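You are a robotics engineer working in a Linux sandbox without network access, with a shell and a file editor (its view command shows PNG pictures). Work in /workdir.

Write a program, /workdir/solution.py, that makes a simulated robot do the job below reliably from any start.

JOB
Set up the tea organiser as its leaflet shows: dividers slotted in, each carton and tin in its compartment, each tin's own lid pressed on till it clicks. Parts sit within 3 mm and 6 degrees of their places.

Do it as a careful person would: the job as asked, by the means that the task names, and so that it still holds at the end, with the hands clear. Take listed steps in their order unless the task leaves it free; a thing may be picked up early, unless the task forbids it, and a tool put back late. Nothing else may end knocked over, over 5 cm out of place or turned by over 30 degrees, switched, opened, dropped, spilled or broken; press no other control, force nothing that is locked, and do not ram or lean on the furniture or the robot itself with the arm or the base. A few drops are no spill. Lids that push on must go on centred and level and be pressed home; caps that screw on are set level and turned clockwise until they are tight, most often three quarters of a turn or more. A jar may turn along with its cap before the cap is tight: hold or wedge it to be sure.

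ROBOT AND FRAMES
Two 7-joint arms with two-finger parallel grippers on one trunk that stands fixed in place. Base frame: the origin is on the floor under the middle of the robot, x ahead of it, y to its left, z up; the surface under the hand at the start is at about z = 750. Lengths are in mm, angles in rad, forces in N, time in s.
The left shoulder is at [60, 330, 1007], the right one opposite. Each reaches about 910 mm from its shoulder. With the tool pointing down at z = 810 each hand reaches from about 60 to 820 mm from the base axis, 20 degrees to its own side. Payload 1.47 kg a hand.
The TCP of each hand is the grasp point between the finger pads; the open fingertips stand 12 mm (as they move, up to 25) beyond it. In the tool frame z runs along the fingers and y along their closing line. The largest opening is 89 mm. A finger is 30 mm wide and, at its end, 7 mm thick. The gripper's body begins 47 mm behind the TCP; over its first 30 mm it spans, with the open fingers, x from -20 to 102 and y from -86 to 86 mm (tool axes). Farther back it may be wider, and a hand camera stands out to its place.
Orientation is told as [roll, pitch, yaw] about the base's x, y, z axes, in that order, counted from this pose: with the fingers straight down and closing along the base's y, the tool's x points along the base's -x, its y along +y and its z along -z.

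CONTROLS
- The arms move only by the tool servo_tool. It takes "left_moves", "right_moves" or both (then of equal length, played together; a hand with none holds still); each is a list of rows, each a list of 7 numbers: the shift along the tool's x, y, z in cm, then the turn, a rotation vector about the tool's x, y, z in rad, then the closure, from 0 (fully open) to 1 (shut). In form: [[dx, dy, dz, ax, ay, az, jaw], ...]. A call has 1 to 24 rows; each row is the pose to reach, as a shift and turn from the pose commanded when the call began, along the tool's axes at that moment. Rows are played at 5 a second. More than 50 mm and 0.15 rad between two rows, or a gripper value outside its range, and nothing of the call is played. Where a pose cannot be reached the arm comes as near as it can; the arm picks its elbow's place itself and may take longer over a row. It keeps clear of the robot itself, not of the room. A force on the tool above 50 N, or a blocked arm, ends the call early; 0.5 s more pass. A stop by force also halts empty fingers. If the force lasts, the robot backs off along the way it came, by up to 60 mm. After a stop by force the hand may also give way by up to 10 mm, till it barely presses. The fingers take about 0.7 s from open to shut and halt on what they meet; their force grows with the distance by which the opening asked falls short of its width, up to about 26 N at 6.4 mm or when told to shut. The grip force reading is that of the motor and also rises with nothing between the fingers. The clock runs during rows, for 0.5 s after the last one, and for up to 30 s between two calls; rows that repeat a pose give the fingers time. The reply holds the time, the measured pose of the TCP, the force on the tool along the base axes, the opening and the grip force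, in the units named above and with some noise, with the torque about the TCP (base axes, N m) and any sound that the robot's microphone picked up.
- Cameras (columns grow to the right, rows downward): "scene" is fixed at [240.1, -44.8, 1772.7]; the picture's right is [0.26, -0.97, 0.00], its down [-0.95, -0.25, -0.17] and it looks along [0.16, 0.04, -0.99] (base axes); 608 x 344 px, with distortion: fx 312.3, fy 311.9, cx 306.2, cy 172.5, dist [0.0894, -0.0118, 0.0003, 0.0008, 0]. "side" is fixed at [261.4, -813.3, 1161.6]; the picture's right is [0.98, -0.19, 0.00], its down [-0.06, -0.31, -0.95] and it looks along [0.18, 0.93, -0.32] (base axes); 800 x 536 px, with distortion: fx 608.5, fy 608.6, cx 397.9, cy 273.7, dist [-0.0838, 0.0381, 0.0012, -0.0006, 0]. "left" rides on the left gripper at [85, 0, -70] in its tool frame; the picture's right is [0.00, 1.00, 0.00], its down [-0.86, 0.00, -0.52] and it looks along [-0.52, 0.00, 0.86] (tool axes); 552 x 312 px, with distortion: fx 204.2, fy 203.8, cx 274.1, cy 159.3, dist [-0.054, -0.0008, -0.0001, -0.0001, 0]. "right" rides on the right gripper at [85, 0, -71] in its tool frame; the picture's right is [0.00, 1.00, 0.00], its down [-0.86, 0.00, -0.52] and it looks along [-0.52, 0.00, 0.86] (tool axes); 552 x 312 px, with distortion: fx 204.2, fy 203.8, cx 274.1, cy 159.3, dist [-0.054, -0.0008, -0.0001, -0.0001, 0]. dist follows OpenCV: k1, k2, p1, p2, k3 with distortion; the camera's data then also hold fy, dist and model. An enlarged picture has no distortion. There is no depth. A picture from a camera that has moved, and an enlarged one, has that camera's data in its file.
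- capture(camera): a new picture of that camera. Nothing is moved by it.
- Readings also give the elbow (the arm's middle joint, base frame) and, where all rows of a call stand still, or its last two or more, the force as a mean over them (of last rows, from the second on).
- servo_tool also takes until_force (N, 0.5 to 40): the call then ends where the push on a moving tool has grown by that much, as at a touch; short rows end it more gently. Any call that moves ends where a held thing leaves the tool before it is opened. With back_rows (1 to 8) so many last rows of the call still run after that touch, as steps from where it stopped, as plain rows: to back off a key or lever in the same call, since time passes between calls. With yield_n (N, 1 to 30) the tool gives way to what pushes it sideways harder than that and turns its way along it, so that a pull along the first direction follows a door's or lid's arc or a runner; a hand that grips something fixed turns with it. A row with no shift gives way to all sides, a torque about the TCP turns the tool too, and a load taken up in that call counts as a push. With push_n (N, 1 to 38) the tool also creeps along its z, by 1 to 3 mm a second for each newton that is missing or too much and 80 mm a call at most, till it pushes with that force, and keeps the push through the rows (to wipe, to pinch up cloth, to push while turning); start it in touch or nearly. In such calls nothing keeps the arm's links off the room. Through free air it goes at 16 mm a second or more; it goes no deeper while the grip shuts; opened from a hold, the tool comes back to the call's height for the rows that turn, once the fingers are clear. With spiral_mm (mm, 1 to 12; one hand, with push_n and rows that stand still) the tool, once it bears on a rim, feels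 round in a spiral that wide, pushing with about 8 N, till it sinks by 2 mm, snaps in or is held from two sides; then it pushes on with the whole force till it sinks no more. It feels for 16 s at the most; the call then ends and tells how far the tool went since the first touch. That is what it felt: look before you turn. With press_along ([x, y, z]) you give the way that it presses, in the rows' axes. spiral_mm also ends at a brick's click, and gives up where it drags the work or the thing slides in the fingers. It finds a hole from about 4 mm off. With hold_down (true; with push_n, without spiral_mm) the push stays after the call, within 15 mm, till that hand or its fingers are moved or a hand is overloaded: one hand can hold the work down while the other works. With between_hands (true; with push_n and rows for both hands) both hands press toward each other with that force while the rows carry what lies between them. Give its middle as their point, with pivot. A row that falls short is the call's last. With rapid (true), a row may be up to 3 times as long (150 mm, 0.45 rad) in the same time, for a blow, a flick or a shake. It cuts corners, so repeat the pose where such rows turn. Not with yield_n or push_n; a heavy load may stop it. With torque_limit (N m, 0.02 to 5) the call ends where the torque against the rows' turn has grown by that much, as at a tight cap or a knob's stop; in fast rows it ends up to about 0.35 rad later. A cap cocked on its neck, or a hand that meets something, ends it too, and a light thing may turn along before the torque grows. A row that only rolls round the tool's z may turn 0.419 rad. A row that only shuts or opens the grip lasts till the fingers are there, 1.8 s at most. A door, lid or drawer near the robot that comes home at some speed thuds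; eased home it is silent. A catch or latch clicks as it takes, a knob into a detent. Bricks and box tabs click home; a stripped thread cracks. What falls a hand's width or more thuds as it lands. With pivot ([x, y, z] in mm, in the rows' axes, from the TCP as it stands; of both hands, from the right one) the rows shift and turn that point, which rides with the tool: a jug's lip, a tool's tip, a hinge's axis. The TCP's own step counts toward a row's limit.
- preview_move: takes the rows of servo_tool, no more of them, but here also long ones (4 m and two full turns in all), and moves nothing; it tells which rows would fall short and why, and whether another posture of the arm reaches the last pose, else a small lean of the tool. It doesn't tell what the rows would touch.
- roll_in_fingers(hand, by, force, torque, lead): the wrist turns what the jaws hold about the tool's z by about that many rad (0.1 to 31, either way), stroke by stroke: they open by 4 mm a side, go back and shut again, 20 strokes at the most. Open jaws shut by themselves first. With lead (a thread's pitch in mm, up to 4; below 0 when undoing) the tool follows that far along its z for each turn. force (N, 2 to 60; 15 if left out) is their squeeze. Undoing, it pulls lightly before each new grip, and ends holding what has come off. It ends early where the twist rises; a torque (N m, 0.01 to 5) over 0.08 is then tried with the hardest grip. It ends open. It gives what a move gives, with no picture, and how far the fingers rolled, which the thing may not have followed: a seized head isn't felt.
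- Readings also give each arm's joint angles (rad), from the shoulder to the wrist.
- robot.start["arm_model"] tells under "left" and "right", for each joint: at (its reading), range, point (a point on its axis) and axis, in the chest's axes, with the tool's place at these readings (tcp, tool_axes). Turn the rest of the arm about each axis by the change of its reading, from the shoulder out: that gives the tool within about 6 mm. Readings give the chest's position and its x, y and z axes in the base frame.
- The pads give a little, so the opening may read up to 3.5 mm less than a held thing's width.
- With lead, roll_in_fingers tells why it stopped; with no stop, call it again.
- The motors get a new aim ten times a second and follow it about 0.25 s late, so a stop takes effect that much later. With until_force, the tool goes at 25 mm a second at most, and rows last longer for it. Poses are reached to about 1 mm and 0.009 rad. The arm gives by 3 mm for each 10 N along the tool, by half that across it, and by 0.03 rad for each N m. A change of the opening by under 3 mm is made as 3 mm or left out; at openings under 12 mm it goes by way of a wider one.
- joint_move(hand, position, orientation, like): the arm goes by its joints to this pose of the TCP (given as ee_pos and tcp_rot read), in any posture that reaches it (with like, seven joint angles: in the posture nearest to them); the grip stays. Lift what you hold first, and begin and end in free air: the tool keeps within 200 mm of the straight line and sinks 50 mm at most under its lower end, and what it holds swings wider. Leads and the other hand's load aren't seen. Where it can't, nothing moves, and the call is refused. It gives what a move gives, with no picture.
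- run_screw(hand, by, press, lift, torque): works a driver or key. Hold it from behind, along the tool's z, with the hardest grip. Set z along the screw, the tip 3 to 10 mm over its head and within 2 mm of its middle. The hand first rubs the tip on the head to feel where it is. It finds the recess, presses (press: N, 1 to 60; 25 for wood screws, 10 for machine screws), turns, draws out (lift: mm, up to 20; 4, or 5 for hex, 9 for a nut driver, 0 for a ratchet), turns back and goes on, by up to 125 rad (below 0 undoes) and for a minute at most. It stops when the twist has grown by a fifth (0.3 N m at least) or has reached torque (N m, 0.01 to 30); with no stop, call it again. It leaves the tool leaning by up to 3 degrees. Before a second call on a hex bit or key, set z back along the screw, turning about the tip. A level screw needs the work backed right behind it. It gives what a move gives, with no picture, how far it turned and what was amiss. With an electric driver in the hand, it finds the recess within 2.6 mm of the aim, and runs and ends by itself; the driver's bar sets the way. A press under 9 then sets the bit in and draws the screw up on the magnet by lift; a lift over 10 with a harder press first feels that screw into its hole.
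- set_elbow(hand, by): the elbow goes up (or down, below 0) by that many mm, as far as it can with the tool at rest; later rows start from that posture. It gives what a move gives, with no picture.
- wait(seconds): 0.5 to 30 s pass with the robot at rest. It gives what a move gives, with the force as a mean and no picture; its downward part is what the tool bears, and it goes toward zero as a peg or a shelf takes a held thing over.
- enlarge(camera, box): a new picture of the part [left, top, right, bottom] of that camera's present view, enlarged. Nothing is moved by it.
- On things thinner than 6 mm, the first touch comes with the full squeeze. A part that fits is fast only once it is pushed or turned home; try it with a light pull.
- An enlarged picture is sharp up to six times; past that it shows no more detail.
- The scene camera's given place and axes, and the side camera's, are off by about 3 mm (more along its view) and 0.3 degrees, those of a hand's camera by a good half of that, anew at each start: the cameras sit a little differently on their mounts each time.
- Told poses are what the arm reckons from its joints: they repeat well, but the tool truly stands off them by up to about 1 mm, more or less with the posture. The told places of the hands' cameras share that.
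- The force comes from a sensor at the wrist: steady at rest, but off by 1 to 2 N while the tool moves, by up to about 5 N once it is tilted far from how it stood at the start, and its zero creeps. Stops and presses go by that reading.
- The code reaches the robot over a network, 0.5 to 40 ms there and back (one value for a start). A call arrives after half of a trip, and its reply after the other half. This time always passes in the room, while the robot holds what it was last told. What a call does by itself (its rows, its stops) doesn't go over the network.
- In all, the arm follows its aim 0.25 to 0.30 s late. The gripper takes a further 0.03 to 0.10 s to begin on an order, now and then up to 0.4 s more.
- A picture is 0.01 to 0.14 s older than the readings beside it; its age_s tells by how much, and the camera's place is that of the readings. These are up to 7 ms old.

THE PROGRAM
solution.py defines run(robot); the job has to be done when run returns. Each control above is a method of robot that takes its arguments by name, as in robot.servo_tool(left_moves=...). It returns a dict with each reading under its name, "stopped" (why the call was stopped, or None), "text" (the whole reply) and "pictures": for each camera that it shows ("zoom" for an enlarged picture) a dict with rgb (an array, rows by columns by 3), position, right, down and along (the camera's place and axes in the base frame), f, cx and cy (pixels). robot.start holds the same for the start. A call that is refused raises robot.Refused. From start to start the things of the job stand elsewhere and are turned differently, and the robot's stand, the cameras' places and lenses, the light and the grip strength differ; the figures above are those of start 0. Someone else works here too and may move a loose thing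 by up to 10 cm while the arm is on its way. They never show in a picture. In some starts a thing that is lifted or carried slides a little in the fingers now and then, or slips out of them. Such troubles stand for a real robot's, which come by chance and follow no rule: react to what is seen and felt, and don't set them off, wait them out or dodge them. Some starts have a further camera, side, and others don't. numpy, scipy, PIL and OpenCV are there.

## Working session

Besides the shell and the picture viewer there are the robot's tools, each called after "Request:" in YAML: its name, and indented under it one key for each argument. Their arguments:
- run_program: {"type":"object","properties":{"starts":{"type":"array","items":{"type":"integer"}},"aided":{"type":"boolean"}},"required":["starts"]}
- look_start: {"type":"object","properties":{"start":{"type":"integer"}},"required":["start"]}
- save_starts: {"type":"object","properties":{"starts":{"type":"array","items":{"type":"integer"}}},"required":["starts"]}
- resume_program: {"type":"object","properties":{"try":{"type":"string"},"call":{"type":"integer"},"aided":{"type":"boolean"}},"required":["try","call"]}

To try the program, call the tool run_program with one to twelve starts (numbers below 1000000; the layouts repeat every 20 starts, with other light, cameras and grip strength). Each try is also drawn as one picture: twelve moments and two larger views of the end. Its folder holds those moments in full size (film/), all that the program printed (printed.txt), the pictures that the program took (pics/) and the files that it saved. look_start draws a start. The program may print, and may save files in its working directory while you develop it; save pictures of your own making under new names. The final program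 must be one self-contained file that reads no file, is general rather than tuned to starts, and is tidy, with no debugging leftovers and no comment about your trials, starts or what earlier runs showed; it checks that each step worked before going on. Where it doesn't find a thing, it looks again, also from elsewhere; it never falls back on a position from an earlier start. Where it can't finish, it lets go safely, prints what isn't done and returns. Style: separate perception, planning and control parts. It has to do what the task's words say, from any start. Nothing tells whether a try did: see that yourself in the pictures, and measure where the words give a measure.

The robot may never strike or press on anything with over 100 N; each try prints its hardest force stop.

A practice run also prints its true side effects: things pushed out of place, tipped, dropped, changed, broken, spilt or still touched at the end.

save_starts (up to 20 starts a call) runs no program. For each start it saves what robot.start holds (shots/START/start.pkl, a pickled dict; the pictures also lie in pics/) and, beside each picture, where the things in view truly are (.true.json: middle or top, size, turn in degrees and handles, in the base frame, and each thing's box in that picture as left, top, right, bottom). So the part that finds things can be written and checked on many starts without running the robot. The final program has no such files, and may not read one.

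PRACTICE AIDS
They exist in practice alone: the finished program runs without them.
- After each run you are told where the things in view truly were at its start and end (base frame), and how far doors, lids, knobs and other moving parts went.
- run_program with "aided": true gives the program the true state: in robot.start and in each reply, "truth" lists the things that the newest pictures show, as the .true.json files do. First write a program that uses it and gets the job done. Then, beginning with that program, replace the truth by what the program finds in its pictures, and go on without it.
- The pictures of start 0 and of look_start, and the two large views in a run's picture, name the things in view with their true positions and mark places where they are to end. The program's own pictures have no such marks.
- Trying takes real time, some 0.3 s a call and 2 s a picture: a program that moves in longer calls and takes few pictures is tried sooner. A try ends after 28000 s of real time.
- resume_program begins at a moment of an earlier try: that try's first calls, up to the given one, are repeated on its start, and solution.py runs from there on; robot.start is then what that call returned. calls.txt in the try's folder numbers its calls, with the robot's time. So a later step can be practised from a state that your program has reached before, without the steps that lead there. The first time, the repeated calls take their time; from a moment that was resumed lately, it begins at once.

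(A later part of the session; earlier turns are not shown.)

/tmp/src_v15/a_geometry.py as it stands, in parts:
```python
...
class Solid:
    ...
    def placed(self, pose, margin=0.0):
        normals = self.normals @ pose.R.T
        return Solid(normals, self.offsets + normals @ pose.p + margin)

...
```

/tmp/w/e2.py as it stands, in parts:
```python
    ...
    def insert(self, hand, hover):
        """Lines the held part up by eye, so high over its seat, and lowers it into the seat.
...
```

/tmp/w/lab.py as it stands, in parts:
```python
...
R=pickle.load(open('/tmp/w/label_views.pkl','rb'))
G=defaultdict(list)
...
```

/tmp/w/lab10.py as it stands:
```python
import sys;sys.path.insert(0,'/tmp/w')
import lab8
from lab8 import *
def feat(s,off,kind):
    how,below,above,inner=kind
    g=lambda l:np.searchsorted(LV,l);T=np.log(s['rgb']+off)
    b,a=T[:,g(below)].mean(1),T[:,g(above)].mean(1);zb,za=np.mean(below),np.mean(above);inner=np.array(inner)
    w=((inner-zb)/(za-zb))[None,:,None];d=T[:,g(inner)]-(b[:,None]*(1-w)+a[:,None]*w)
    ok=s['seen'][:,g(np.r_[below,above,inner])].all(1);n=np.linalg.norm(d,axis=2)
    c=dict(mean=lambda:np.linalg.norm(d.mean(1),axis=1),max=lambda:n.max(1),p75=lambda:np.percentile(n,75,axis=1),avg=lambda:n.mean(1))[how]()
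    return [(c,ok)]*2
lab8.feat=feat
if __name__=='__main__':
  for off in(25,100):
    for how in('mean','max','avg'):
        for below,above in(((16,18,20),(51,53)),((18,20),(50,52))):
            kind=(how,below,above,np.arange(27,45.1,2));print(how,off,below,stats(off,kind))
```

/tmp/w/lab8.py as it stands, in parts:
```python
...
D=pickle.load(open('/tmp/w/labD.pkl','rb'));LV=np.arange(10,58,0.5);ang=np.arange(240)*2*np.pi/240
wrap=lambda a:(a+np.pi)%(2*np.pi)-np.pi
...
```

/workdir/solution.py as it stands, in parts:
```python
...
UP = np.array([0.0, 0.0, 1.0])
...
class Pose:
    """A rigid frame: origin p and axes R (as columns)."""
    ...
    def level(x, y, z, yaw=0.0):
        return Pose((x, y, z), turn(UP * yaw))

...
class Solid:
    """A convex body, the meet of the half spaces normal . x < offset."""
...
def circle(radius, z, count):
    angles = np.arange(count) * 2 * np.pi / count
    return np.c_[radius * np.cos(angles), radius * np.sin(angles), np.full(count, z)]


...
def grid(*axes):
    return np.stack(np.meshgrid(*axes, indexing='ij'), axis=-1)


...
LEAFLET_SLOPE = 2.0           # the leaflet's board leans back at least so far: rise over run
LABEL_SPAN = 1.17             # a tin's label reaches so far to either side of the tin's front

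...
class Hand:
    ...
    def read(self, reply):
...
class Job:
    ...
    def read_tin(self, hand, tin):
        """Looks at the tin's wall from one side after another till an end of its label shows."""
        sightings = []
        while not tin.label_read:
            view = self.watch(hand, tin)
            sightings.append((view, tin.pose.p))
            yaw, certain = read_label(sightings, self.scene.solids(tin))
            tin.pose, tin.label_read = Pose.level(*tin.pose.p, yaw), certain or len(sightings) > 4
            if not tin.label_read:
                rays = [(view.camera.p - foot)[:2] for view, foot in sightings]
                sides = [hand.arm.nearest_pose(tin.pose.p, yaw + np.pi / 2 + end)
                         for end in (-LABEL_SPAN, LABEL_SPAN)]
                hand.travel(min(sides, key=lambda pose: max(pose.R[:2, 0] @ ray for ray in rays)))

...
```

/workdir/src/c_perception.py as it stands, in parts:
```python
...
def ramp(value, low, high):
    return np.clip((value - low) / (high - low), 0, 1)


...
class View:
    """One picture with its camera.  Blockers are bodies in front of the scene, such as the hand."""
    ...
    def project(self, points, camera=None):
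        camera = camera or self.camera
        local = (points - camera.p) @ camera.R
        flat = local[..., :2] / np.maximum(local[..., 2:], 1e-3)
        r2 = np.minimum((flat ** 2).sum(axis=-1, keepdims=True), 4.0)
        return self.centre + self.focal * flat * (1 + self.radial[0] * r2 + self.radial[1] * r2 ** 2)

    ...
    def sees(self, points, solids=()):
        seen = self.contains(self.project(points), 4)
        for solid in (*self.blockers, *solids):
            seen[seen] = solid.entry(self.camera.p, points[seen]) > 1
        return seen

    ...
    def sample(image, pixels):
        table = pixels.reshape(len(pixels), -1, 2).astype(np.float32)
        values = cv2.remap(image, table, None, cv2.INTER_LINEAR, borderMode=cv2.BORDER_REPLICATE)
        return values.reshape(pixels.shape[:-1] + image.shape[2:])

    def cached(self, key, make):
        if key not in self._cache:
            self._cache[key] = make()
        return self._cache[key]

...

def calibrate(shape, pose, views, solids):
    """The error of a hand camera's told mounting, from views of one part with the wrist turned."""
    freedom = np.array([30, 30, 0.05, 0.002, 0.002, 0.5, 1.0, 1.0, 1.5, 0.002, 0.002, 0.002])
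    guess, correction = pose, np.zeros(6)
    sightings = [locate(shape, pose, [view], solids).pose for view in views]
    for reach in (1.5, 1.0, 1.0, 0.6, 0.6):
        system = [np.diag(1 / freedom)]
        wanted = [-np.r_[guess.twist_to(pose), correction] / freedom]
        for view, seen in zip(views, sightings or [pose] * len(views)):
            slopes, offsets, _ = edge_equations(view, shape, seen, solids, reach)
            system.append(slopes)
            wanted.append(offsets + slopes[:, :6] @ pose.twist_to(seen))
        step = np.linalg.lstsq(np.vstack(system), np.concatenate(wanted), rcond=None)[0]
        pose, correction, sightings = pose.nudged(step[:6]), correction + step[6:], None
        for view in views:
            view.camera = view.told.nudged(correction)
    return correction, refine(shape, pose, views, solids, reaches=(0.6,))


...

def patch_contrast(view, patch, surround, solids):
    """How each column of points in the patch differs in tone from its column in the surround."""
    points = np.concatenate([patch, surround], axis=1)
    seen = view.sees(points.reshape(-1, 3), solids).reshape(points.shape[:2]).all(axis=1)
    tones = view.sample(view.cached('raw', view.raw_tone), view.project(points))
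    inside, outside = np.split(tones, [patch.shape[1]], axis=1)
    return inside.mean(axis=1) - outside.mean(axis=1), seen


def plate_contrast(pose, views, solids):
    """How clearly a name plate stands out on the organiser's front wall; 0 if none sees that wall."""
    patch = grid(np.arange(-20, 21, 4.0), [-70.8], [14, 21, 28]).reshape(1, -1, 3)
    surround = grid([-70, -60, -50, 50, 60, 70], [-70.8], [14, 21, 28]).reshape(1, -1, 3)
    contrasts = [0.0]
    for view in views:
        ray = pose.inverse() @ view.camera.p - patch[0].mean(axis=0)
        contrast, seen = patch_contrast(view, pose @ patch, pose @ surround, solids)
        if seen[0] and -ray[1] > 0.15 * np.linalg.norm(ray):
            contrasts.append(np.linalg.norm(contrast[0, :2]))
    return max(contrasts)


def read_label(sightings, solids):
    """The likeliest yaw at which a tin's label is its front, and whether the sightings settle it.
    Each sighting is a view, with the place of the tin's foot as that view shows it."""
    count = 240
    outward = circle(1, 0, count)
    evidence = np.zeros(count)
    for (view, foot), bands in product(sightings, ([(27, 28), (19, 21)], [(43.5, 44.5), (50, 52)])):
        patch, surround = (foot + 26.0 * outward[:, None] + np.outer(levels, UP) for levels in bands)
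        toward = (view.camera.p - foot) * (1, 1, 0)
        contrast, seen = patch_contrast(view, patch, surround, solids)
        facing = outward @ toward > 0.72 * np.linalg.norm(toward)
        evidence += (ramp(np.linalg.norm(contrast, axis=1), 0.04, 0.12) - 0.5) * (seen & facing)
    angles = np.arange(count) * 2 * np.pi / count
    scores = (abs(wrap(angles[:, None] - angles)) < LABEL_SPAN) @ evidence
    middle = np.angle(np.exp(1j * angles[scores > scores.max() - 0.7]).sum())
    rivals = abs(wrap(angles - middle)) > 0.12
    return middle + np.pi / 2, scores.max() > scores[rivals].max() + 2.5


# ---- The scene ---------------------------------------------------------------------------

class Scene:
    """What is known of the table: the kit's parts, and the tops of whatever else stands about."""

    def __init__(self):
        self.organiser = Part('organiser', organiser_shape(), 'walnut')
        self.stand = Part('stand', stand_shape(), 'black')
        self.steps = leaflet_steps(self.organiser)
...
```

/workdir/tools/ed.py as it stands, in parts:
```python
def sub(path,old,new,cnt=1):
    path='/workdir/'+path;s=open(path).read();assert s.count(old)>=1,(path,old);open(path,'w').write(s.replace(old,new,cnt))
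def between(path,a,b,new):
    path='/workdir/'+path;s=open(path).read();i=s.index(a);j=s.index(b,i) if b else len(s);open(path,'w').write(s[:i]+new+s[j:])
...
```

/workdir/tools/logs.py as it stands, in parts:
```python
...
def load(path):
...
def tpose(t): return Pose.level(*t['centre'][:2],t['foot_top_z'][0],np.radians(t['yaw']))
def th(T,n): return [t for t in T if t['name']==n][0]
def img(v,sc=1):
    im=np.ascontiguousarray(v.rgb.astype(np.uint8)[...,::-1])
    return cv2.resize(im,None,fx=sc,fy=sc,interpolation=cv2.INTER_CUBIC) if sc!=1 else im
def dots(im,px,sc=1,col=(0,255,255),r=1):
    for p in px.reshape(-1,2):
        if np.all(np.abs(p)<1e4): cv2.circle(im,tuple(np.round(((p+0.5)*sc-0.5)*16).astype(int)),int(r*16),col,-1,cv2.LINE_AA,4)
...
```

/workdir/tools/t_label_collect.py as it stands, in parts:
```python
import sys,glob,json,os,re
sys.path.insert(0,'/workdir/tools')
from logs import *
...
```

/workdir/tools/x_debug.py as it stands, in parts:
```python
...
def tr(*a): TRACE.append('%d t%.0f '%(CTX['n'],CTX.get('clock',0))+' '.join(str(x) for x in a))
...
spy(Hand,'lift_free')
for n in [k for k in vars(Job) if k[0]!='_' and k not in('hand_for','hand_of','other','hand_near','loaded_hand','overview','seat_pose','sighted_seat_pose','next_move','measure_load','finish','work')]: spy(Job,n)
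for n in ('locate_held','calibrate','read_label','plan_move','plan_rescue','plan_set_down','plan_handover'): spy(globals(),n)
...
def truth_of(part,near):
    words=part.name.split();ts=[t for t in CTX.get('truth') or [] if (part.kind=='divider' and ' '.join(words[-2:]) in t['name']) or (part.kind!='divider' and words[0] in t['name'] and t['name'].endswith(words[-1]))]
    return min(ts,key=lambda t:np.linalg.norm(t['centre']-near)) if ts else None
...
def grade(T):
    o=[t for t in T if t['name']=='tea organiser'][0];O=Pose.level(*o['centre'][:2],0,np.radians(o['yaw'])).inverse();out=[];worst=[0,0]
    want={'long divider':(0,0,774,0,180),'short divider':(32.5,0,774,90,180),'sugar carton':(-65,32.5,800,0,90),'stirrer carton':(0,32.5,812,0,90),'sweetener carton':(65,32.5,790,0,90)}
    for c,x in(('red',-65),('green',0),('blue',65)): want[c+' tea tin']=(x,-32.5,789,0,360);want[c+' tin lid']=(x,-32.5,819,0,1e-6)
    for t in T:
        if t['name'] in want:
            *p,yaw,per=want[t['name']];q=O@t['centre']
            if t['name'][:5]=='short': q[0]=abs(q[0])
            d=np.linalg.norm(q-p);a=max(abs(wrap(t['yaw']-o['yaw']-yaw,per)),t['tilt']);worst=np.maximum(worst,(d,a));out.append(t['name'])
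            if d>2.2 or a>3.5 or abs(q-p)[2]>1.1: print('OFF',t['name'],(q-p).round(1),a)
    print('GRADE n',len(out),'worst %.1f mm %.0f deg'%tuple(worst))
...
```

```bash
cd /workdir && cat > /tmp/w/lab12.py <<'EOF'
import sys;sys.path.insert(0,'/tmp/w')
from lab10 import *
from scipy import ndimage
KIND=('avg',(16,18,20),(51,53),np.arange(27,45.1,2))
def steps(s,off,w=5,gap=1,ratio=2.0):
    c,ok=feat(s,off,KIND)[0];full=np.full(240,np.nan);full[s['idx'][ok]]=c[ok]
    after=np.array([np.roll(full,-k) for k in range(gap,gap+w)]).mean(0);before=np.array([np.roll(full,k) for k in range(gap,gap+w)]).mean(0)
    return np.nan_to_num([after-ratio*before,before-ratio*after],nan=-1),np.nan_to_num([after-before,before-after],nan=-1)
if __name__=='__main__':
 for off in(25,100):
  for w,gap,ratio in((3,1,2.0),(4,1,2.0),(4,1,1.5),(4,2,2.0),(4,1,2.5),(6,1,2.0)):
    out=''
    for where,n in(('table',0),('table',0.3),('table',0.6),('in',0),('in',0.6)):
        good,bad=[],[]
        for seq in D[where,n].values():
            for s in seq:
                sc,_=steps(s,off,w,gap,ratio);mid=s['yaw']-np.pi/2
                near=np.array([abs(wrap(ang-mid+1.17))<0.1,abs(wrap(ang-mid-1.17))<0.1]);far=np.array([abs(wrap(ang-mid+1.17))>0.15,abs(wrap(ang-mid-1.17))>0.15])
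                bad.append(sc[far].max())
                if (sc[near]>-1).sum()>=7: good.append(sc[near].max())
        out+=' | %s false %s true %s'%(where[0],np.percentile(bad,[99,100]),np.percentile(good,[1,5,50]))
    print(off,w,gap,ratio,out)
EOF
python3 /tmp/w/lab12.py
```

```text
25 3 1 2.0  | t false [0.009 0.04 ] true [0.216 0.309 0.616] | t false [0.011 0.04 ] true [0.146 0.295 0.602] | t false [0.026 0.109] true [-0.01   0.217  0.555] | i false [0.286 0.384] true [0.602 0.743 1.192] | i false [0.283 0.37 ] true [0.124 0.17  0.953]
25 4 1 2.0  | t false [0.007 0.045] true [0.28  0.349 0.634] | t false [0.016 0.043] true [0.235 0.332 0.611] | t false [0.045 0.165] true [0.061 0.257 0.566] | i false [0.249 0.431] true [0.636 0.761 1.188] | i false [0.334 0.414] true [0.323 0.537 1.126]
25 4 1 1.5  | t false [0.084 0.117] true [0.298 0.362 0.644] | t false [0.079 0.123] true [0.258 0.35  0.623] | t false [0.095 0.276] true [0.109 0.281 0.584] | i false [0.278 0.471] true [0.684 0.842 1.221] | i false [0.369 0.454] true [0.381 0.696 1.163]
25 4 2 2.0  | t false [0.04  0.128] true [0.285 0.361 0.649] | t false [0.046 0.121] true [0.274 0.351 0.63 ] | t false [0.117 0.377] true [0.096 0.277 0.583] | i false [0.27  0.491] true [0.691 0.765 1.205] | i false [0.437 0.5  ] true [0.356 0.565 1.137]
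25 4 1 2.5  | t false [-0.004  0.004] true [0.269 0.336 0.617] | t false [-0.001  0.025] true [0.215 0.314 0.599] | t false [0.016 0.151] true [-0.02   0.239  0.552] | i false [0.223 0.39 ] true [0.587 0.68  1.158] | i false [0.3   0.373] true [0.269 0.399 0.972]
25 6 1 2.0  | t false [0.034 0.07 ] true [0.28  0.342 0.639] | t false [0.064 0.149] true [0.256 0.339 0.615] | t false [0.119 0.263] true [0.137 0.264 0.575] | i false [0.189 0.388] true [0.65  0.721 1.192] | i false [0.352 0.374] true [0.272 0.521 1.063]
100 3 1 2.0  | t false [0.005 0.019] true [0.13  0.186 0.376] | t false [0.006 0.02 ] true [0.089 0.171 0.369] | t false [0.014 0.054] true [-0.001  0.132  0.341] | i false [0.15  0.217] true [0.286 0.392 0.554] | i false [0.15  0.184] true [0.033 0.097 0.523]
100 4 1 2.0  | t false [0.003 0.026] true [0.157 0.199 0.385] | t false [0.007 0.02 ] true [0.147 0.186 0.375] | t false [0.024 0.102] true [0.049 0.159 0.348] | i false [0.133 0.245] true [0.302 0.401 0.559] | i false [0.178 0.208] true [0.154 0.296 0.533]
100 4 1 1.5  | t false [0.047 0.068] true [0.165 0.204 0.393] | t false [0.047 0.079] true [0.152 0.197 0.385] | t false [0.056 0.173] true [0.069 0.17  0.356] | i false [0.148 0.264] true [0.319 0.421 0.575] | i false [0.194 0.225] true [0.169 0.319 0.551]
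100 4 2 2.0  | t false [0.022 0.075] true [0.161 0.208 0.394] | t false [0.027 0.071] true [0.155 0.201 0.383] | t false [0.062 0.236] true [0.069 0.169 0.357] | i false [0.144 0.279] true [0.327 0.408 0.561] | i false [0.234 0.256] true [0.163 0.285 0.533]
100 4 1 2.5  | t false [-0.002  0.002] true [0.148 0.191 0.376] | t false [-0.     0.014] true [0.138 0.179 0.365] | t false [0.009 0.086] true [0.009 0.146 0.342] | i false [0.123 0.226] true [0.286 0.38  0.546] | i false [0.162 0.192] true [0.137 0.261 0.514]
100 6 1 2.0  | t false [0.022 0.039] true [0.156 0.198 0.389] | t false [0.04  0.089] true [0.147 0.19  0.381] | t false [0.078 0.164] true [0.078 0.162 0.353] | i false [0.104 0.22 ] true [0.307 0.376 0.559] | i false [0.195 0.205] true [0.121 0.244 0.513]
```

```bash
cd /workdir && git status >/dev/null 2>&1; python3 - <<'EOF'
import sys;sys.path.insert(0,'tools')
from ed import *
old=open('/tmp/src_v15/c_perception.py').read()
i,j=old.index('def patch_contrast'),old.index('def read_label')
between(C,'def patch_contrast','# ---- The scene ---','''def plate_contrast(pose, views, solids):
    """How clearly a name plate stands out in hue on the organiser's front wall; 0 if none sees that wall."""
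    plate, wall = (pose @ grid(along, [-70.8], [14, 21, 28]).reshape(-1, 3)
                   for along in (np.arange(-20, 21, 4.0), [-70, -60, -50, 50, 60, 70]))
    contrasts = [0.0]
    for view in views:
        ray = view.camera.p - plate.mean(axis=0)
        if view.sees(np.vstack([plate, wall]), solids).all() and -ray @ pose.R[:, 1] > 0.15 * np.linalg.norm(ray):
            tones = view.cached('raw', view.raw_tone)
            on, beside = (view.sample(tones, view.project(spots)).mean(axis=0) for spots in (plate, wall))
            contrasts.append(np.linalg.norm((on - beside)[:2]))
    return max(contrasts)


def label_contrast(view, foot, solids):
    """All round a tin, how much its wall at the label's height stands out from the wall below and above.
    It is nan where the view does not show that."""
    levels = np.r_[16, 18, 20, 27:46:2, 51, 53]
    outward, toward = circle(1, 0, 360), (view.camera.p - foot) * (1, 1, 0)
    points = foot + 26.0 * outward[:, None] + np.outer(levels, UP)
    seen = view.sees(points.reshape(-1, 3), solids).reshape(points.shape[:2]).all(axis=1)
    below, band, above = np.split(np.log(view.sample(view.rgb, view.project(points)) + 100), [3, -2], axis=1)
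    share = ramp(levels[3:-2, None], 18, 52)
    plain = (1 - share) * below.mean(axis=1, keepdims=True) + share * above.mean(axis=1, keepdims=True)
    contrast = np.linalg.norm(band - plain, axis=2).mean(axis=1)
    return np.where(seen & (outward @ toward > 0.72 * np.linalg.norm(toward)), contrast, np.nan)


def read_label(sightings, solids):
    """The likeliest yaw at which a tin's label is its front, and whether an end of the label settles it.
    Each sighting is a view, with the place of the tin's foot as that view shows it."""
    contrasts = np.array([label_contrast(view, foot, solids) for view, foot in sightings])
    angles = np.radians(np.arange(360))
    before, after = (np.mean([np.roll(contrasts, way * k, axis=1) for k in range(1, 7)], axis=0)
                     for way in (1, -1))
    steps = np.nan_to_num([after - 2 * before, before - 2 * after])
    if steps.max() > 0.1:
        end, _, angle = np.unravel_index(steps.argmax(), steps.shape)
        return angles[angle] + (LABEL_SPAN, -LABEL_SPAN)[end] + np.pi / 2, True
    evidence = np.nansum(ramp(contrasts, 0.04, 0.09) - 0.5, axis=0)
    scores = (abs(wrap(angles[:, None] - angles)) < LABEL_SPAN) @ evidence
    return np.angle(np.exp(1j * angles[scores > scores.max() - 0.5]).sum()) + np.pi / 2, False


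''')
EOF
python3 tools/build.py; awk 'length>110' solution.py; cat > /tmp/w/lab13.py <<'EOF'
import sys;sys.path.insert(0,'/tmp/w')
from lab import *
I=pickle.load(open('/tmp/w/label_in.pkl','rb'))
for noise in(0,0.3,0.6):
    rng=np.random.default_rng(2);N=lambda:np.r_[rng.normal(0,noise,2),0];E=[];S=[];uns=[]
    for k,g in G.items():
        s=[]
        for r in g:
            s.append((View(r['pic']),r['p']+N()));yaw,sure=read_label(s,())
            if sure: break
        e=np.degrees(wrap(yaw-np.radians(r['t']['yaw'])))
        if sure:
            tw=s[-1][0].camera.p-r['p'];side=np.sign(wrap(np.arctan2(tw[1],tw[0])-np.radians(r['t']['yaw'])+np.pi/2));E.append((e,e*side,len(s)))
        else: uns.append((k[0],k[1][:3],len(g),round(e)))
    E=np.array(E);print('table',noise,len(E),'mean',E.mean(0),'sd',E.std(0),'max',abs(E).max(0),uns)
    out=[]
    for r in I:
        d=r['d'];v=View.__new__(View);v.__dict__.update(d);v._cache={};v.camera=Pose(*d['camera']);v.rgb=d['rgb'].astype(np.float32);v.blockers=[Solid(*b) for b in d['blockers']]
        yaw,sure=read_label([(v,r['p']+N())],[Solid(*s) for s in r['sol']])
        if sure: out.append((r['run'],r['n'],np.degrees(wrap(yaw-np.radians(r['t']['yaw'])))))
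    e=np.array([o[2] for o in out]);print('in',len(out),e[abs(e)<6].std(),[o for o in out if abs(o[2])>3])
EOF
python3 /tmp/w/lab13.py
```

```text
        if view.sees(np.vstack([plate, wall]), solids).all() and -ray @ pose.R[:, 1] > 0.15 * np.linalg.norm(ray):
table 0 346 mean [-0.084 -0.718  1.991] sd [1.082 0.814 0.914] max [4.036 4.036 4.   ] [('026_start1', 'gre', 3, -1), ('028_start26', 'blu', 1, 41), ('061_start114', 'blu', 3, -1)]
in 28 0.6127392175483952 [('035_start3', 426, np.float64(134.9639379696937))]
table 0.3 346 mean [-0.042 -0.698  2.009] sd [1.276 1.069 0.917] max [5.036 5.036 4.   ] [('028_start26', 'blu', 1, 41), ('061_start114', 'blu', 3, -2), ('062_start120', 'red', 4, 2)]
in 27 0.768287513111363 [('035_start3', 426, np.float64(130.9639379696937))]
table 0.6 342 mean [-0.09  -0.761  2.   ] sd [1.874 1.715 0.921] max [6.036 6.036 4.   ] [('018_start7', 'red', 4, 23), ('023_start9', 'gre', 4, -4), ('028_start26', 'blu', 1, 115), ('028_start27', 'red', 3, 0), ('046_start84', 'gre', 2, 3), ('059_start110', 'blu', 2, -17), ('061_start111', 'gre', 3, 3)]
in 24 1.5521843883989959 [('035_start3', 426, np.float64(126.96393796969367)), ('038_start52', 357, np.float64(141.03606203030634)), ('041_start64', 296, np.float64(3.0360620303063253))]
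```

```bash
cd /workdir && grep -n "def placed" -A6 src/a_geometry.py; grep -n "def solids" -A4 src/b_models.py; cat > /tmp/w/lab14.py <<'EOF'
import sys;sys.path.insert(0,'/tmp/w')
from lab import *
I=pickle.load(open('/tmp/w/label_in.pkl','rb'));ims=[]
for r in I:
    if (r['run'],r['n']) in(('035_start3',426),('038_start52',357)):
        d=r['d'];v=View.__new__(View);v.__dict__.update(d);v._cache={};v.camera=Pose(*d['camera']);v.rgb=d['rgb'].astype(np.float32);v.blockers=[Solid(*b) for b in d['blockers']]
        c=label_contrast(v,r['p'],[Solid(*s) for s in r['sol']]);m=~np.isnan(c);print(np.where(m)[0],c[m].round(2))
        im=img(v,1.4);dots(im,v.project((r['p']+26*circle(1,0,360)+16*UP)[m]),1.4);ims.append(im)
cv2.imwrite('/tmp/v/m.png',np.hstack(ims))
for k,g in G.items():
    s=[]
    for r in g:
        s.append((View(r['pic']),r['p']));yaw,sure=read_label(s,())
        if sure: break
    e=np.degrees(wrap(yaw-np.radians(r['t']['yaw'])));tw=s[-1][0].camera.p-r['p'];a=np.degrees(wrap(np.arctan2(tw[1],tw[0])-np.radians(r['t']['yaw'])+np.pi/2))
    if sure and abs(e*np.sign(a)+0.72)>1.8: print(k,r['n'],'err %.1f off-centre %.0f support %.2f fz %.1f'%(e,abs(a)-67,r['support'],r['fz']))
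EOF
python3 /tmp/w/lab14.py
```

```text
96:    def placed(self, pose, margin=0.0):
97-        normals = self.normals @ pose.R.T
98-        return Solid(normals, self.offsets + normals @ pose.p + margin)
99-
100-    def distance(self, points):
101-        return (points @ self.normals.T - self.offsets).max(axis=-1)
102-
200:    def solids(self, margin=0.0):
201-        return [solid.placed(self.pose, margin) for solid in self.shape.solids]
202-
203-
204-def leaflet_steps(organiser):
[15 16 17 18 19 20 21 22 23 24 25 26 27 28 29 30 31 32 33 34 35 36 37 38 39 40 41 42 43 44 45 46 47 48 49 50 51 52 53 54 55 56 57 58 59 60 61 62 63 64 65 66 67 68 69 70 71 72 73 74 75 76 77 78 79 80
 81] [0.36 0.35 0.33 0.31 0.29 0.24 0.17 0.12 0.05 0.02 0.02 0.02 0.02 0.02 0.02 0.02 0.01 0.01 0.02 0.01 0.02 0.01 0.01 0.02 0.02 0.02 0.02 0.02 0.02 0.01 0.02 0.01 0.01 0.02 0.02 0.01 0.01 0.02 0.02
 0.02 0.02 0.02 0.02 0.02 0.02 0.01 0.02 0.02 0.02 0.01 0.01 0.01 0.02 0.02 0.01 0.01 0.02 0.01 0.01 0.01 0.01 0.01 0.02 0.02 0.02 0.02 0.02]
[  0   1   2   3   4   5   6   7   8   9  10  11  12  13  14  15  16  17  18  19  20  21  22  23  24  25  26  27  28  29  30  31  32  33  34  35  36  37  38  39  40  41  42  43  44  45  46  47  48
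  49  50  51  52  53  54  55  56  57  58  59  60  61  62  63  64  65  66  67  68  69  70  71  72  73  74  75  76  77  78  79  80  81  82 355 356 357 358 359] [0.24 0.26 0.27 0.26 0.25 0.21 0.17 0.18 0.24 0.28 0.29 0.29 0.28 0.29 0.28 0.26 0.25 0.27 0.25 0.2  0.16 0.17 0.23 0.27 0.27 0.29 0.29 0.3  0.23 0.18 0.22 0.25 0.25 0.26 0.29 0.28 0.28 0.31 0.39
 0.4  0.38 0.35 0.34 0.32 0.33 0.35 0.36 0.35 0.33 0.31 0.33 0.36 0.38 0.41 0.39 0.38 0.37 0.37 0.35 0.33 0.32 0.32 0.33 0.27 0.12 0.03 0.03 0.03 0.03 0.02 0.02 0.04 0.04 0.02 0.03 0.04 0.08 0.12
 0.14 0.15 0.17 0.19 0.21 0.26 0.22 0.19 0.19 0.21]
('018_start7', 'green tea tin') 219 err 2.0 off-centre 39 support 0.93 fz 748.3
('022_start11', 'green tea tin') 221 err 4.0 off-centre 33 support 0.69 fz 749.4
('038_start54', 'red tea tin') 352 err -3.0 off-centre 21 support 0.75 fz 750.4
('040_start62', 'green tea tin') 295 err 3.0 off-centre 41 support 0.94 fz 748.7
('042_start74', 'red tea tin') 326 err -3.0 off-centre 29 support 0.72 fz 751.2
('045_start80', 'red tea tin') 321 err 3.0 off-centre 40 support 0.89 fz 751.7
```

View /tmp/v/m.png

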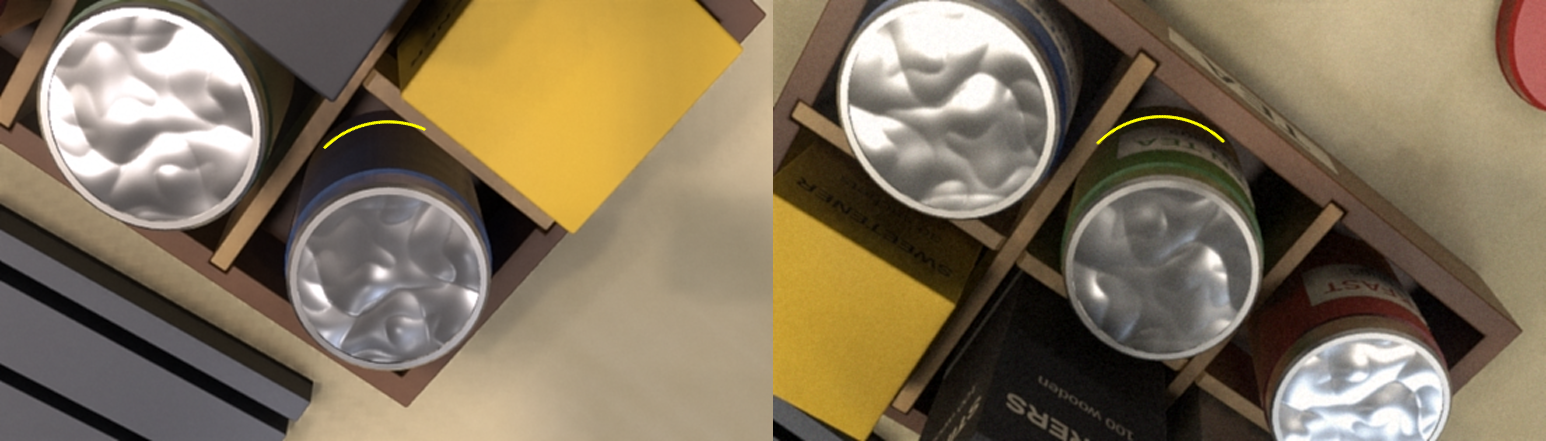

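```bash
cd /workdir && python3 - <<'EOF'
import sys;sys.path.insert(0,'tools')
from ed import *
between(C,'def plate_contrast','# ---- The scene ---','''def plate_contrast(pose, views, solids):
    """How clearly a name plate stands out in hue on the organiser's front wall; 0 if none sees that wall."""
    plate, wall = (pose @ grid(along, [-70.8], [14, 21, 28]).reshape(-1, 3)
                   for along in (np.arange(-20, 21, 4.0), [-70, -60, -50, 50, 60, 70]))
    contrasts = [0.0]
    for view in views:
        ray = view.camera.p - plate.mean(axis=0)
        if -ray @ pose.R[:, 1] > 0.15 * np.linalg.norm(ray) and view.sees(np.r_[plate, wall], solids).all():
            tones = view.cached('raw', view.raw_tone)
            on, beside = (view.sample(tones, view.project(spots)).mean(axis=0) for spots in (plate, wall))
            contrasts.append(np.linalg.norm((on - beside)[:2]))
    return max(contrasts)


def label_contrast(view, foot, solids):
    """For each degree round a tin, how much its wall at the label's height stands out from the wall below
    and above.  It is nan where something may be in the way."""
    levels = np.r_[16, 18, 20, 27:46:2, 51, 53]
    points = foot + 26.0 * circle(1, 0, 360)[:, None] + np.outer(levels, UP)
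    seen = view.sees(points.reshape(-1, 3), [solid.placed(Pose(), 1.5) for solid in solids])
    below, band, above = np.split(np.log(view.sample(view.rgb, view.project(points)) + 100), [3, -2], axis=1)
    share = ramp(levels[3:-2, None], 18, 52)
    plain = (1 - share) * below.mean(axis=1, keepdims=True) + share * above.mean(axis=1, keepdims=True)
    contrast = np.linalg.norm(band - plain, axis=2).mean(axis=1)
    return np.where(seen.reshape(360, -1).all(axis=1), contrast, np.nan)


def read_label(sightings, solids):
    """The likeliest yaw at which a tin's label is its front, and whether an end of it, seen head-on,
    settles that.  Each sighting is a view, with the place of the tin's foot as that view shows it."""
    angles = np.radians(np.arange(360))
    rays = np.array([view.camera.p - foot for view, foot in sightings])
    askew = abs(wrap(angles - np.arctan2(rays[:, 1], rays[:, 0])[:, None]))
    contrasts = np.array([label_contrast(view, foot, solids) for view, foot in sightings])
    before, after = (np.mean([np.roll(contrasts, way * k, axis=1) for k in range(1, 7)], axis=0)
                     for way in (1, -1))
    steps = np.nan_to_num([after - 2 * before, before - 2 * after]) * (askew < 0.5)
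    if steps.max() > 0.1:
        end, _, degree = np.unravel_index(steps.argmax(), steps.shape)
        return angles[degree] + (LABEL_SPAN, -LABEL_SPAN)[end] + np.pi / 2, True
    evidence = np.nansum((ramp(contrasts, 0.04, 0.09) - 0.5) * (askew < 0.77), axis=0)
    scores = (abs(wrap(angles[:, None] - angles)) < LABEL_SPAN) @ evidence
    return np.angle(np.exp(1j * angles[scores > scores.max() - 0.5]).sum()) + np.pi / 2, False


''')
sub(B,'LABEL_SPAN = 1.17 ','LABEL_SPAN = 1.16 ')
sub(F,'len(sightings) > 4','len(sightings) > 5')
EOF
python3 tools/build.py; awk 'length>110' solution.py; sed -i "s/'max',abs(E).max(0),uns)/'max',abs(E).max(0),len(uns),'unsure, guess off by',sorted(abs(u[3]) for u in uns))/" /tmp/w/lab13.py; python3 /tmp/w/lab13.py; grep -n "def find_front" -A14 src/c_perception.py; grep -n "def circle(" -A5 src/a_geometry.py
```

```text
table 0 310 mean [-0.092 -0.153  2.174] sd [0.817 0.808 0.92 ] max [3.537 3.537 4.   ] 39 unsure, guess off by [0, 0, 0, 0, 0, 0, 0, 0, 0, 0, 0, 0, 1, 1, 1, 1, 1, 1, 1, 1, 1, 1, 1, 1, 1, 1, 2, 2, 2, 2, 2, 2, 2, 2, 2, 2, 2, 3, 41]
in 12 0.4546472905231325 []
table 0.3 306 mean [-0.135 -0.104  2.183] sd [0.99  0.994 0.918] max [3.537 3.537 4.   ] 43 unsure, guess off by [0, 0, 0, 0, 0, 0, 0, 0, 0, 0, 0, 0, 0, 1, 1, 1, 1, 1, 1, 1, 1, 1, 1, 1, 1, 1, 1, 1, 2, 2, 2, 2, 2, 2, 2, 2, 2, 2, 2, 3, 3, 10, 41]
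in 12 0.6293887078767035 []
table 0.6 307 mean [-0.149 -0.115  2.189] sd [1.583 1.585 0.926] max [4.537 4.537 4.   ] 42 unsure, guess off by [0, 0, 0, 0, 0, 0, 0, 1, 1, 1, 1, 1, 1, 1, 1, 1, 1, 1, 1, 1, 1, 2, 2, 2, 2, 2, 2, 2, 2, 3, 3, 3, 3, 4, 4, 11, 19, 24, 31, 41, 54, 62]
in 12 0.648634968339185 []
813:    def find_front(self, views):
814-        """Turns the organiser's frame so that its front is the wall with the name plate."""
815-        poses = [self.organiser.pose @ Pose.level(0, 0, 0, yaw) for yaw in (0, np.pi)]
816-        contrasts = [plate_contrast(pose, views, self.solids()) for pose in poses]
817-        self.organiser.pose = poses[int(np.argmax(contrasts))]
818-        return max(contrasts) > max(0.12, 2 * min(contrasts))
819-
820-    def find_table(self, views):
821-        """Outlines the table top, as far as it lies in the work area."""
822-        xs, ys = (np.arange(low - 60, high + 60, 5.0) for low, high in WORK_AREA.T)
823-        masks = [view.mask('table') for view in views]
824-        share = plan_view(views, masks, [0 * mask for mask in masks], xs, ys, TABLE)
825-        patches, _ = ndimage.label(ndimage.binary_opening(share > 0.65, iterations=2))
826-        sizes = np.bincount(patches.ravel())
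827-        sides = ConvexHull(grid(xs, ys)[(patches > 0) & (sizes[patches] > 0.05 * sizes[1:].max())]).equations
131:def circle(radius, z, count):
132-    angles = np.arange(count) * 2 * np.pi / count
133-    return np.c_[radius * np.cos(angles), radius * np.sin(angles), np.full(count, z)]
134-
135-
136-def line_edge(a, b, spacing=5.0):
```

```bash
cd /workdir && cat > /tmp/w/plate.py <<'EOF'
import sys;sys.path.insert(0,'/workdir/tools')
from logs import *
import c_perception as cp
old=open('/tmp/src_v15/c_perception.py').read();ns=dict(vars(cp));exec(old[old.index('def patch_contrast'):old.index('def read_label')],ns)
for run in('045_start77','046_start81','046_start84','041_start65'):
    V,T=load('/workdir/runs/%s/log.pkl'%run);V=[v for v in V if v.tag in('overview','calibrate')];P=tpose(th(T,'tea organiser'))
    print([(round(float(ns['plate_contrast'](p,V,())),4),round(float(plate_contrast(p,V,())),4)) for p in(P,P@Pose.level(0,0,0,np.pi))])
EOF
python3 /tmp/w/plate.py; cat tools/build.py; cat > tools/x_label.py <<'EOF'
_ck2=Job.check;FORGOT=set()
def ck2(s,hand,part):
    _ck2(s,hand,part)
    if part.kind=='tin' and part not in FORGOT and not part.doubted:
        FORGOT.add(part);part.label_read=False;tr('FORGET',part.name)
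Job.check=ck2
_rt=Job.read_tin
def rt(s,hand,tin):
    n=CTX['n'];_rt(s,hand,tin);t=truth_of(tin,tin.pose.p)
    print('read',tin.name,'inside' if tin.holder else 'table','calls',CTX['n']-n,'err',t and round(np.degrees(wrap(tin.pose.yaw-np.radians(t['yaw']))),1))
Job.read_tin=rt
EOF
python3 tools/build.py tools/x_debug.py tools/x_label.py; tail -12 solution.py
```

```text
[(0.425, 0.425), (0.0297, 0.0297)]
[(0.3745, 0.3745), (0.0258, 0.0258)]
[(0.4421, 0.4421), (0.022, 0.022)]
[(0.2719, 0.2719), (0.0115, 0.0115)]
import sys,re,glob
# build.py [extra files...]: concatenates src/[a-f]_*.py (+ extras) into solution.py
out=[]
for f in sorted(glob.glob('/workdir/src/[a-f]_*.py'))+sys.argv[1:]:
    s=re.sub(r'^from [a-f]_\w+ import \*\n','',open(f).read(),flags=re.M)
    out.append(s.strip('\n'))
open('/workdir/solution.py','w').write('\n\n\n'.join(out)+'\n')

_ck2=Job.check;FORGOT=set()
def ck2(s,hand,part):
    _ck2(s,hand,part)
    if part.kind=='tin' and part not in FORGOT and not part.doubted:
        FORGOT.add(part);part.label_read=False;tr('FORGET',part.name)
Job.check=ck2
_rt=Job.read_tin
def rt(s,hand,tin):
    n=CTX['n'];_rt(s,hand,tin);t=truth_of(tin,tin.pose.p)
    print('read',tin.name,'inside' if tin.holder else 'table','calls',CTX['n']-n,'err',t and round(np.degrees(wrap(tin.pose.yaw-np.radians(t['yaw']))),1))
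Job.read_tin=rt
```

Request:
run_program:
  starts: [120,121,93,94]
  aided: true

```text
start 120: the program ran to its end; ended at 751 s after 479 calls; force stops 0; side effects: none; picture: runs/063_start120/film.png
truly, at the start (base frame, mm): tea organiser middle [472.0, -23.0, 771.0], turned -98.0 degrees; long divider middle [348.0, -39.0, 772.0], turned -89.0 degrees; short divider middle [278.0, -40.0, 772.0], turned -89.0 degrees; short divider middle [313.0, -39.0, 772.0], turned -89.0 degrees; red tea tin middle [396.0, -194.0, 783.0], turned -86.0 degrees; green tea tin middle [315.0, -190.0, 783.0], turned -168.0 degrees; blue tea tin middle [541.0, -197.0, 783.0], turned -113.0 degrees; sugar carton middle [502.0, 164.0, 794.0], turned -9.0 degrees; stirrer carton middle [625.0, 188.0, 806.0], turned 51.0 degrees; sweetener carton middle [382.0, 199.0, 784.0], turned 140.0 degrees; red tin lid middle [647.0, 96.0, 755.0], turned 58.0 degrees; green tin lid middle [636.0, -85.0, 755.0], turned -6.0 degrees; blue tin lid middle [650.0, -4.0, 755.0], turned 99.0 degrees; large paper cup middle [343.0, 340.0, 796.0], turned -43.0 degrees; medium paper cup middle [503.0, 315.0, 789.0], turned -70.0 degrees; divider stand middle [313.0, -39.0, 757.0], turned -89.0 degrees
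truly, at the end (base frame, mm): tea organiser middle [473.0, -23.0, 771.0], turned -98.0 degrees; long divider middle [473.0, -23.0, 774.0], turned -98.0 degrees; short divider middle [468.0, -55.0, 774.0], turned 172.0 degrees; short divider middle [477.0, 9.0, 774.0], turned -8.0 degrees; red tea tin middle [449.0, 47.0, 789.0], turned -98.0 degrees; green tea tin middle [442.0, -19.0, 789.0], turned -98.0 degrees; blue tea tin middle [432.0, -83.0, 789.0], turned -98.0 degrees; sugar carton middle [513.0, 36.0, 800.0], turned -7.0 degrees; stirrer carton middle [505.0, -28.0, 812.0], turned -8.0 degrees; sweetener carton middle [496.0, -92.0, 790.0], turned 82.0 degrees; red tin lid middle [449.0, 47.0, 819.0], turned 44.0 degrees; green tin lid middle [442.0, -19.0, 819.0], turned 8.0 degrees; blue tin lid middle [432.0, -83.0, 819.0], turned 101.0 degrees; small paper cup middle [338.0, 460.0, 780.0], turned -43.0 degrees; large paper cup middle [343.0, 340.0, 796.0], turned -43.0 degrees; medium paper cup middle [463.0, 410.0, 789.0], turned -43.0 degrees
truly, parts that move: pizza box right front ear turns from 90 (shut) to 0 (open) degrees: -0 at the start, -0 to -0 on the way, -0 at the end
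read green tin table calls 1 err -0.5
read green tin inside calls 11 err -0.0
read red tin table calls 5 err 0.5
read red tin inside calls 11 err -0.0
read blue tin table calls 5 err 0.5
read blue tin inside calls 7 err 2.5
GRADE n 12 worst 1.5 mm 1 deg

calls 478 setbacks 0 real 464

start 121: the program ran to its end; ended at 789 s after 497 calls; force stops 0; side effects: none; picture: runs/063_start121/film.png
truly, at the start (base frame, mm): tea organiser middle [541.0, -5.0, 771.0], turned -91.0 degrees; long divider middle [421.0, -1.0, 772.0], turned -95.0 degrees; short divider middle [351.0, 5.0, 772.0], turned -95.0 degrees; short divider middle [386.0, 2.0, 772.0], turned -95.0 degrees; red tea tin middle [464.0, -177.0, 783.0], turned -50.0 degrees; green tea tin middle [375.0, -176.0, 783.0], turned 131.0 degrees; blue tea tin middle [567.0, -198.0, 783.0], turned -113.0 degrees; sugar carton middle [521.0, 168.0, 794.0], turned 111.0 degrees; stirrer carton middle [714.0, 187.0, 806.0], turned 94.0 degrees; sweetener carton middle [427.0, 225.0, 784.0], turned -127.0 degrees; red tin lid middle [694.0, -50.0, 755.0], turned -104.0 degrees; green tin lid middle [666.0, -161.0, 755.0], turned -109.0 degrees; blue tin lid middle [685.0, 46.0, 755.0], turned -8.0 degrees; pizza square middle [645.0, -356.0, 769.0], turned -86.0 degrees; pizza square middle [725.0, -356.0, 769.0], turned -95.0 degrees; pizza square middle [645.0, -434.0, 769.0], turned -93.0 degrees
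truly, at the end (base frame, mm): tea organiser middle [541.0, -5.0, 771.0], turned -91.0 degrees; long divider middle [541.0, -5.0, 774.0], turned -91.0 degrees; short divider middle [541.0, -37.0, 774.0], turned 179.0 degrees; short divider middle [542.0, 28.0, 774.0], turned 179.0 degrees; red tea tin middle [511.0, 61.0, 789.0], turned -91.0 degrees; green tea tin middle [509.0, -4.0, 789.0], turned -91.0 degrees; blue tea tin middle [509.0, -70.0, 789.0], turned -91.0 degrees; sugar carton middle [574.0, 59.0, 800.0], turned 89.0 degrees; stirrer carton middle [574.0, -7.0, 812.0], turned 89.0 degrees; sweetener carton middle [572.0, -70.0, 790.0], turned 179.0 degrees; red tin lid middle [511.0, 61.0, 819.0], turned -62.0 degrees; green tin lid middle [509.0, -4.0, 819.0], turned -82.0 degrees; blue tin lid middle [509.0, -70.0, 819.0], turned 0.0 degrees; small paper cup middle [388.0, 460.0, 780.0], turned -43.0 degrees; large paper cup middle [393.0, 340.0, 796.0], turned -43.0 degrees; large paper cup middle [393.0, 595.0, 783.0], turned 47.0 degrees
read green tin table calls 1 err -0.5
read green tin inside calls 5 err 0.5
read red tin table calls 1 err -0.5
read red tin inside calls 7 err -1.5
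read blue tin table calls 5 err -0.5
read blue tin inside calls 5 err -1.5
GRADE n 12 worst 1.7 mm 0 deg
452 t707 blue lid it slipped out of the fingers
calls 496 setbacks 1 real 493

start 93: the program ran to its end; ended at 741 s after 450 calls; force stops 0; side effects: none; picture: runs/063_start93/film.png
truly, at the start (base frame, mm): tea organiser middle [448.0, -8.0, 771.0], turned 94.0 degrees; long divider middle [329.0, 48.0, 772.0], turned -81.0 degrees; short divider middle [260.0, 37.0, 772.0], turned -81.0 degrees; short divider middle [295.0, 43.0, 772.0], turned -81.0 degrees; red tea tin middle [379.0, -184.0, 783.0], turned -84.0 degrees; green tea tin middle [254.0, -122.0, 783.0], turned -93.0 degrees; blue tea tin middle [471.0, -187.0, 783.0], turned -93.0 degrees; sugar carton middle [539.0, 190.0, 794.0], turned -107.0 degrees; stirrer carton middle [589.0, 103.0, 806.0], turned -64.0 degrees; sweetener carton middle [425.0, 170.0, 784.0], turned -20.0 degrees; red tin lid middle [588.0, -155.0, 755.0], turned -4.0 degrees; green tin lid middle [579.0, -248.0, 755.0], turned 110.0 degrees; blue tin lid middle [584.0, -14.0, 755.0], turned 66.0 degrees; medium paper cup middle [453.0, 315.0, 789.0], turned -70.0 degrees; small paper cup middle [560.0, 290.0, 780.0], turned 98.0 degrees; large paper cup middle [293.0, 340.0, 796.0], turned -43.0 degrees
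truly, at the end (base frame, mm): tea organiser middle [448.0, -9.0, 771.0], turned 94.0 degrees; long divider middle [448.0, -9.0, 774.0], turned -86.0 degrees; short divider middle [446.0, 24.0, 774.0], turned 4.0 degrees; short divider middle [450.0, -41.0, 774.0], turned 4.0 degrees; red tea tin middle [486.0, -71.0, 789.0], turned 95.0 degrees; green tea tin middle [479.0, -7.0, 789.0], turned 94.0 degrees; blue tea tin middle [476.0, 58.0, 789.0], turned 95.0 degrees; sugar carton middle [420.0, -75.0, 800.0], turned -176.0 degrees; stirrer carton middle [416.0, -12.0, 812.0], turned -86.0 degrees; sweetener carton middle [411.0, 54.0, 790.0], turned 4.0 degrees; red tin lid middle [486.0, -71.0, 819.0], turned 8.0 degrees; green tin lid middle [479.0, -7.0, 819.0], turned 139.0 degrees; blue tin lid middle [476.0, 58.0, 819.0], turned 101.0 degrees; medium paper cup middle [413.0, 410.0, 789.0], turned -43.0 degrees; small paper cup middle [288.0, 460.0, 780.0], turned -43.0 degrees; large paper cup middle [293.0, 340.0, 796.0], turned -43.0 degrees
read green tin table calls 3 err 0.5
read green tin inside calls 5 err 0.5
read red tin table calls 5 err -0.5
read red tin inside calls 1 err 0.5
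read blue tin table calls 3 err -0.5
read blue tin inside calls 7 err -1.5
GRADE n 12 worst 1.4 mm 1 deg

calls 449 setbacks 0 real 463

start 94: the program ran to its end; ended at 763 s after 457 calls; force stops 0; side effects: none; picture: runs/063_start94/film.png
truly, at the start (base frame, mm): tea organiser middle [553.0, 50.0, 771.0], turned -90.0 degrees; long divider middle [409.0, 51.0, 772.0], turned -98.0 degrees; short divider middle [340.0, 61.0, 772.0], turned -98.0 degrees; short divider middle [374.0, 56.0, 772.0], turned -98.0 degrees; red tea tin middle [462.0, -110.0, 783.0], turned -59.0 degrees; green tea tin middle [363.0, -199.0, 783.0], turned -85.0 degrees; blue tea tin middle [369.0, -106.0, 783.0], turned -90.0 degrees; sugar carton middle [486.0, 247.0, 794.0], turned 121.0 degrees; stirrer carton middle [575.0, 203.0, 806.0], turned -161.0 degrees; sweetener carton middle [374.0, 254.0, 784.0], turned -49.0 degrees; red tin lid middle [643.0, -140.0, 755.0], turned -21.0 degrees; green tin lid middle [675.0, 114.0, 755.0], turned -91.0 degrees; blue tin lid middle [686.0, 212.0, 755.0], turned 134.0 degrees; large paper cup middle [393.0, 390.0, 796.0], turned -43.0 degrees; medium paper cup middle [553.0, 365.0, 789.0], turned -70.0 degrees; medium paper cup middle [513.0, 460.0, 789.0], turned -43.0 degrees
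truly, at the end (base frame, mm): tea organiser middle [553.0, 51.0, 771.0], turned -90.0 degrees; long divider middle [554.0, 51.0, 774.0], turned -90.0 degrees; short divider middle [554.0, 18.0, 774.0], turned 0.0 degrees; short divider middle [554.0, 83.0, 774.0], turned 0.0 degrees; red tea tin middle [521.0, 116.0, 789.0], turned -92.0 degrees; green tea tin middle [521.0, 51.0, 789.0], turned -90.0 degrees; blue tea tin middle [520.0, -14.0, 789.0], turned -90.0 degrees; sugar carton middle [586.0, 116.0, 800.0], turned 90.0 degrees; stirrer carton middle [586.0, 50.0, 812.0], turned -180.0 degrees; sweetener carton middle [586.0, -14.0, 790.0], turned -90.0 degrees; red tin lid middle [521.0, 116.0, 819.0], turned 7.0 degrees; green tin lid middle [521.0, 51.0, 819.0], turned -99.0 degrees; blue tin lid middle [520.0, -14.0, 819.0], turned 112.0 degrees; large paper cup middle [393.0, 390.0, 796.0], turned -43.0 degrees; small paper cup middle [388.0, 510.0, 780.0], turned -43.0 degrees; medium paper cup middle [513.0, 460.0, 789.0], turned -43.0 degrees
truly, parts that move: pizza box right front ear turns from 90 (shut) to 0 (open) degrees: -0 at the start, -0 to -0 on the way, -0 at the end
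read green tin table calls 3 err 0.5
read green tin inside calls 3 err -0.5
read red tin table calls 1 err 1.5
read red tin inside calls 11 err 0.0
read blue tin table calls 5 err -0.5
read blue tin inside calls 11 err 0.0
GRADE n 12 worst 1.1 mm 2 deg

calls 456 setbacks 0 real 469
```

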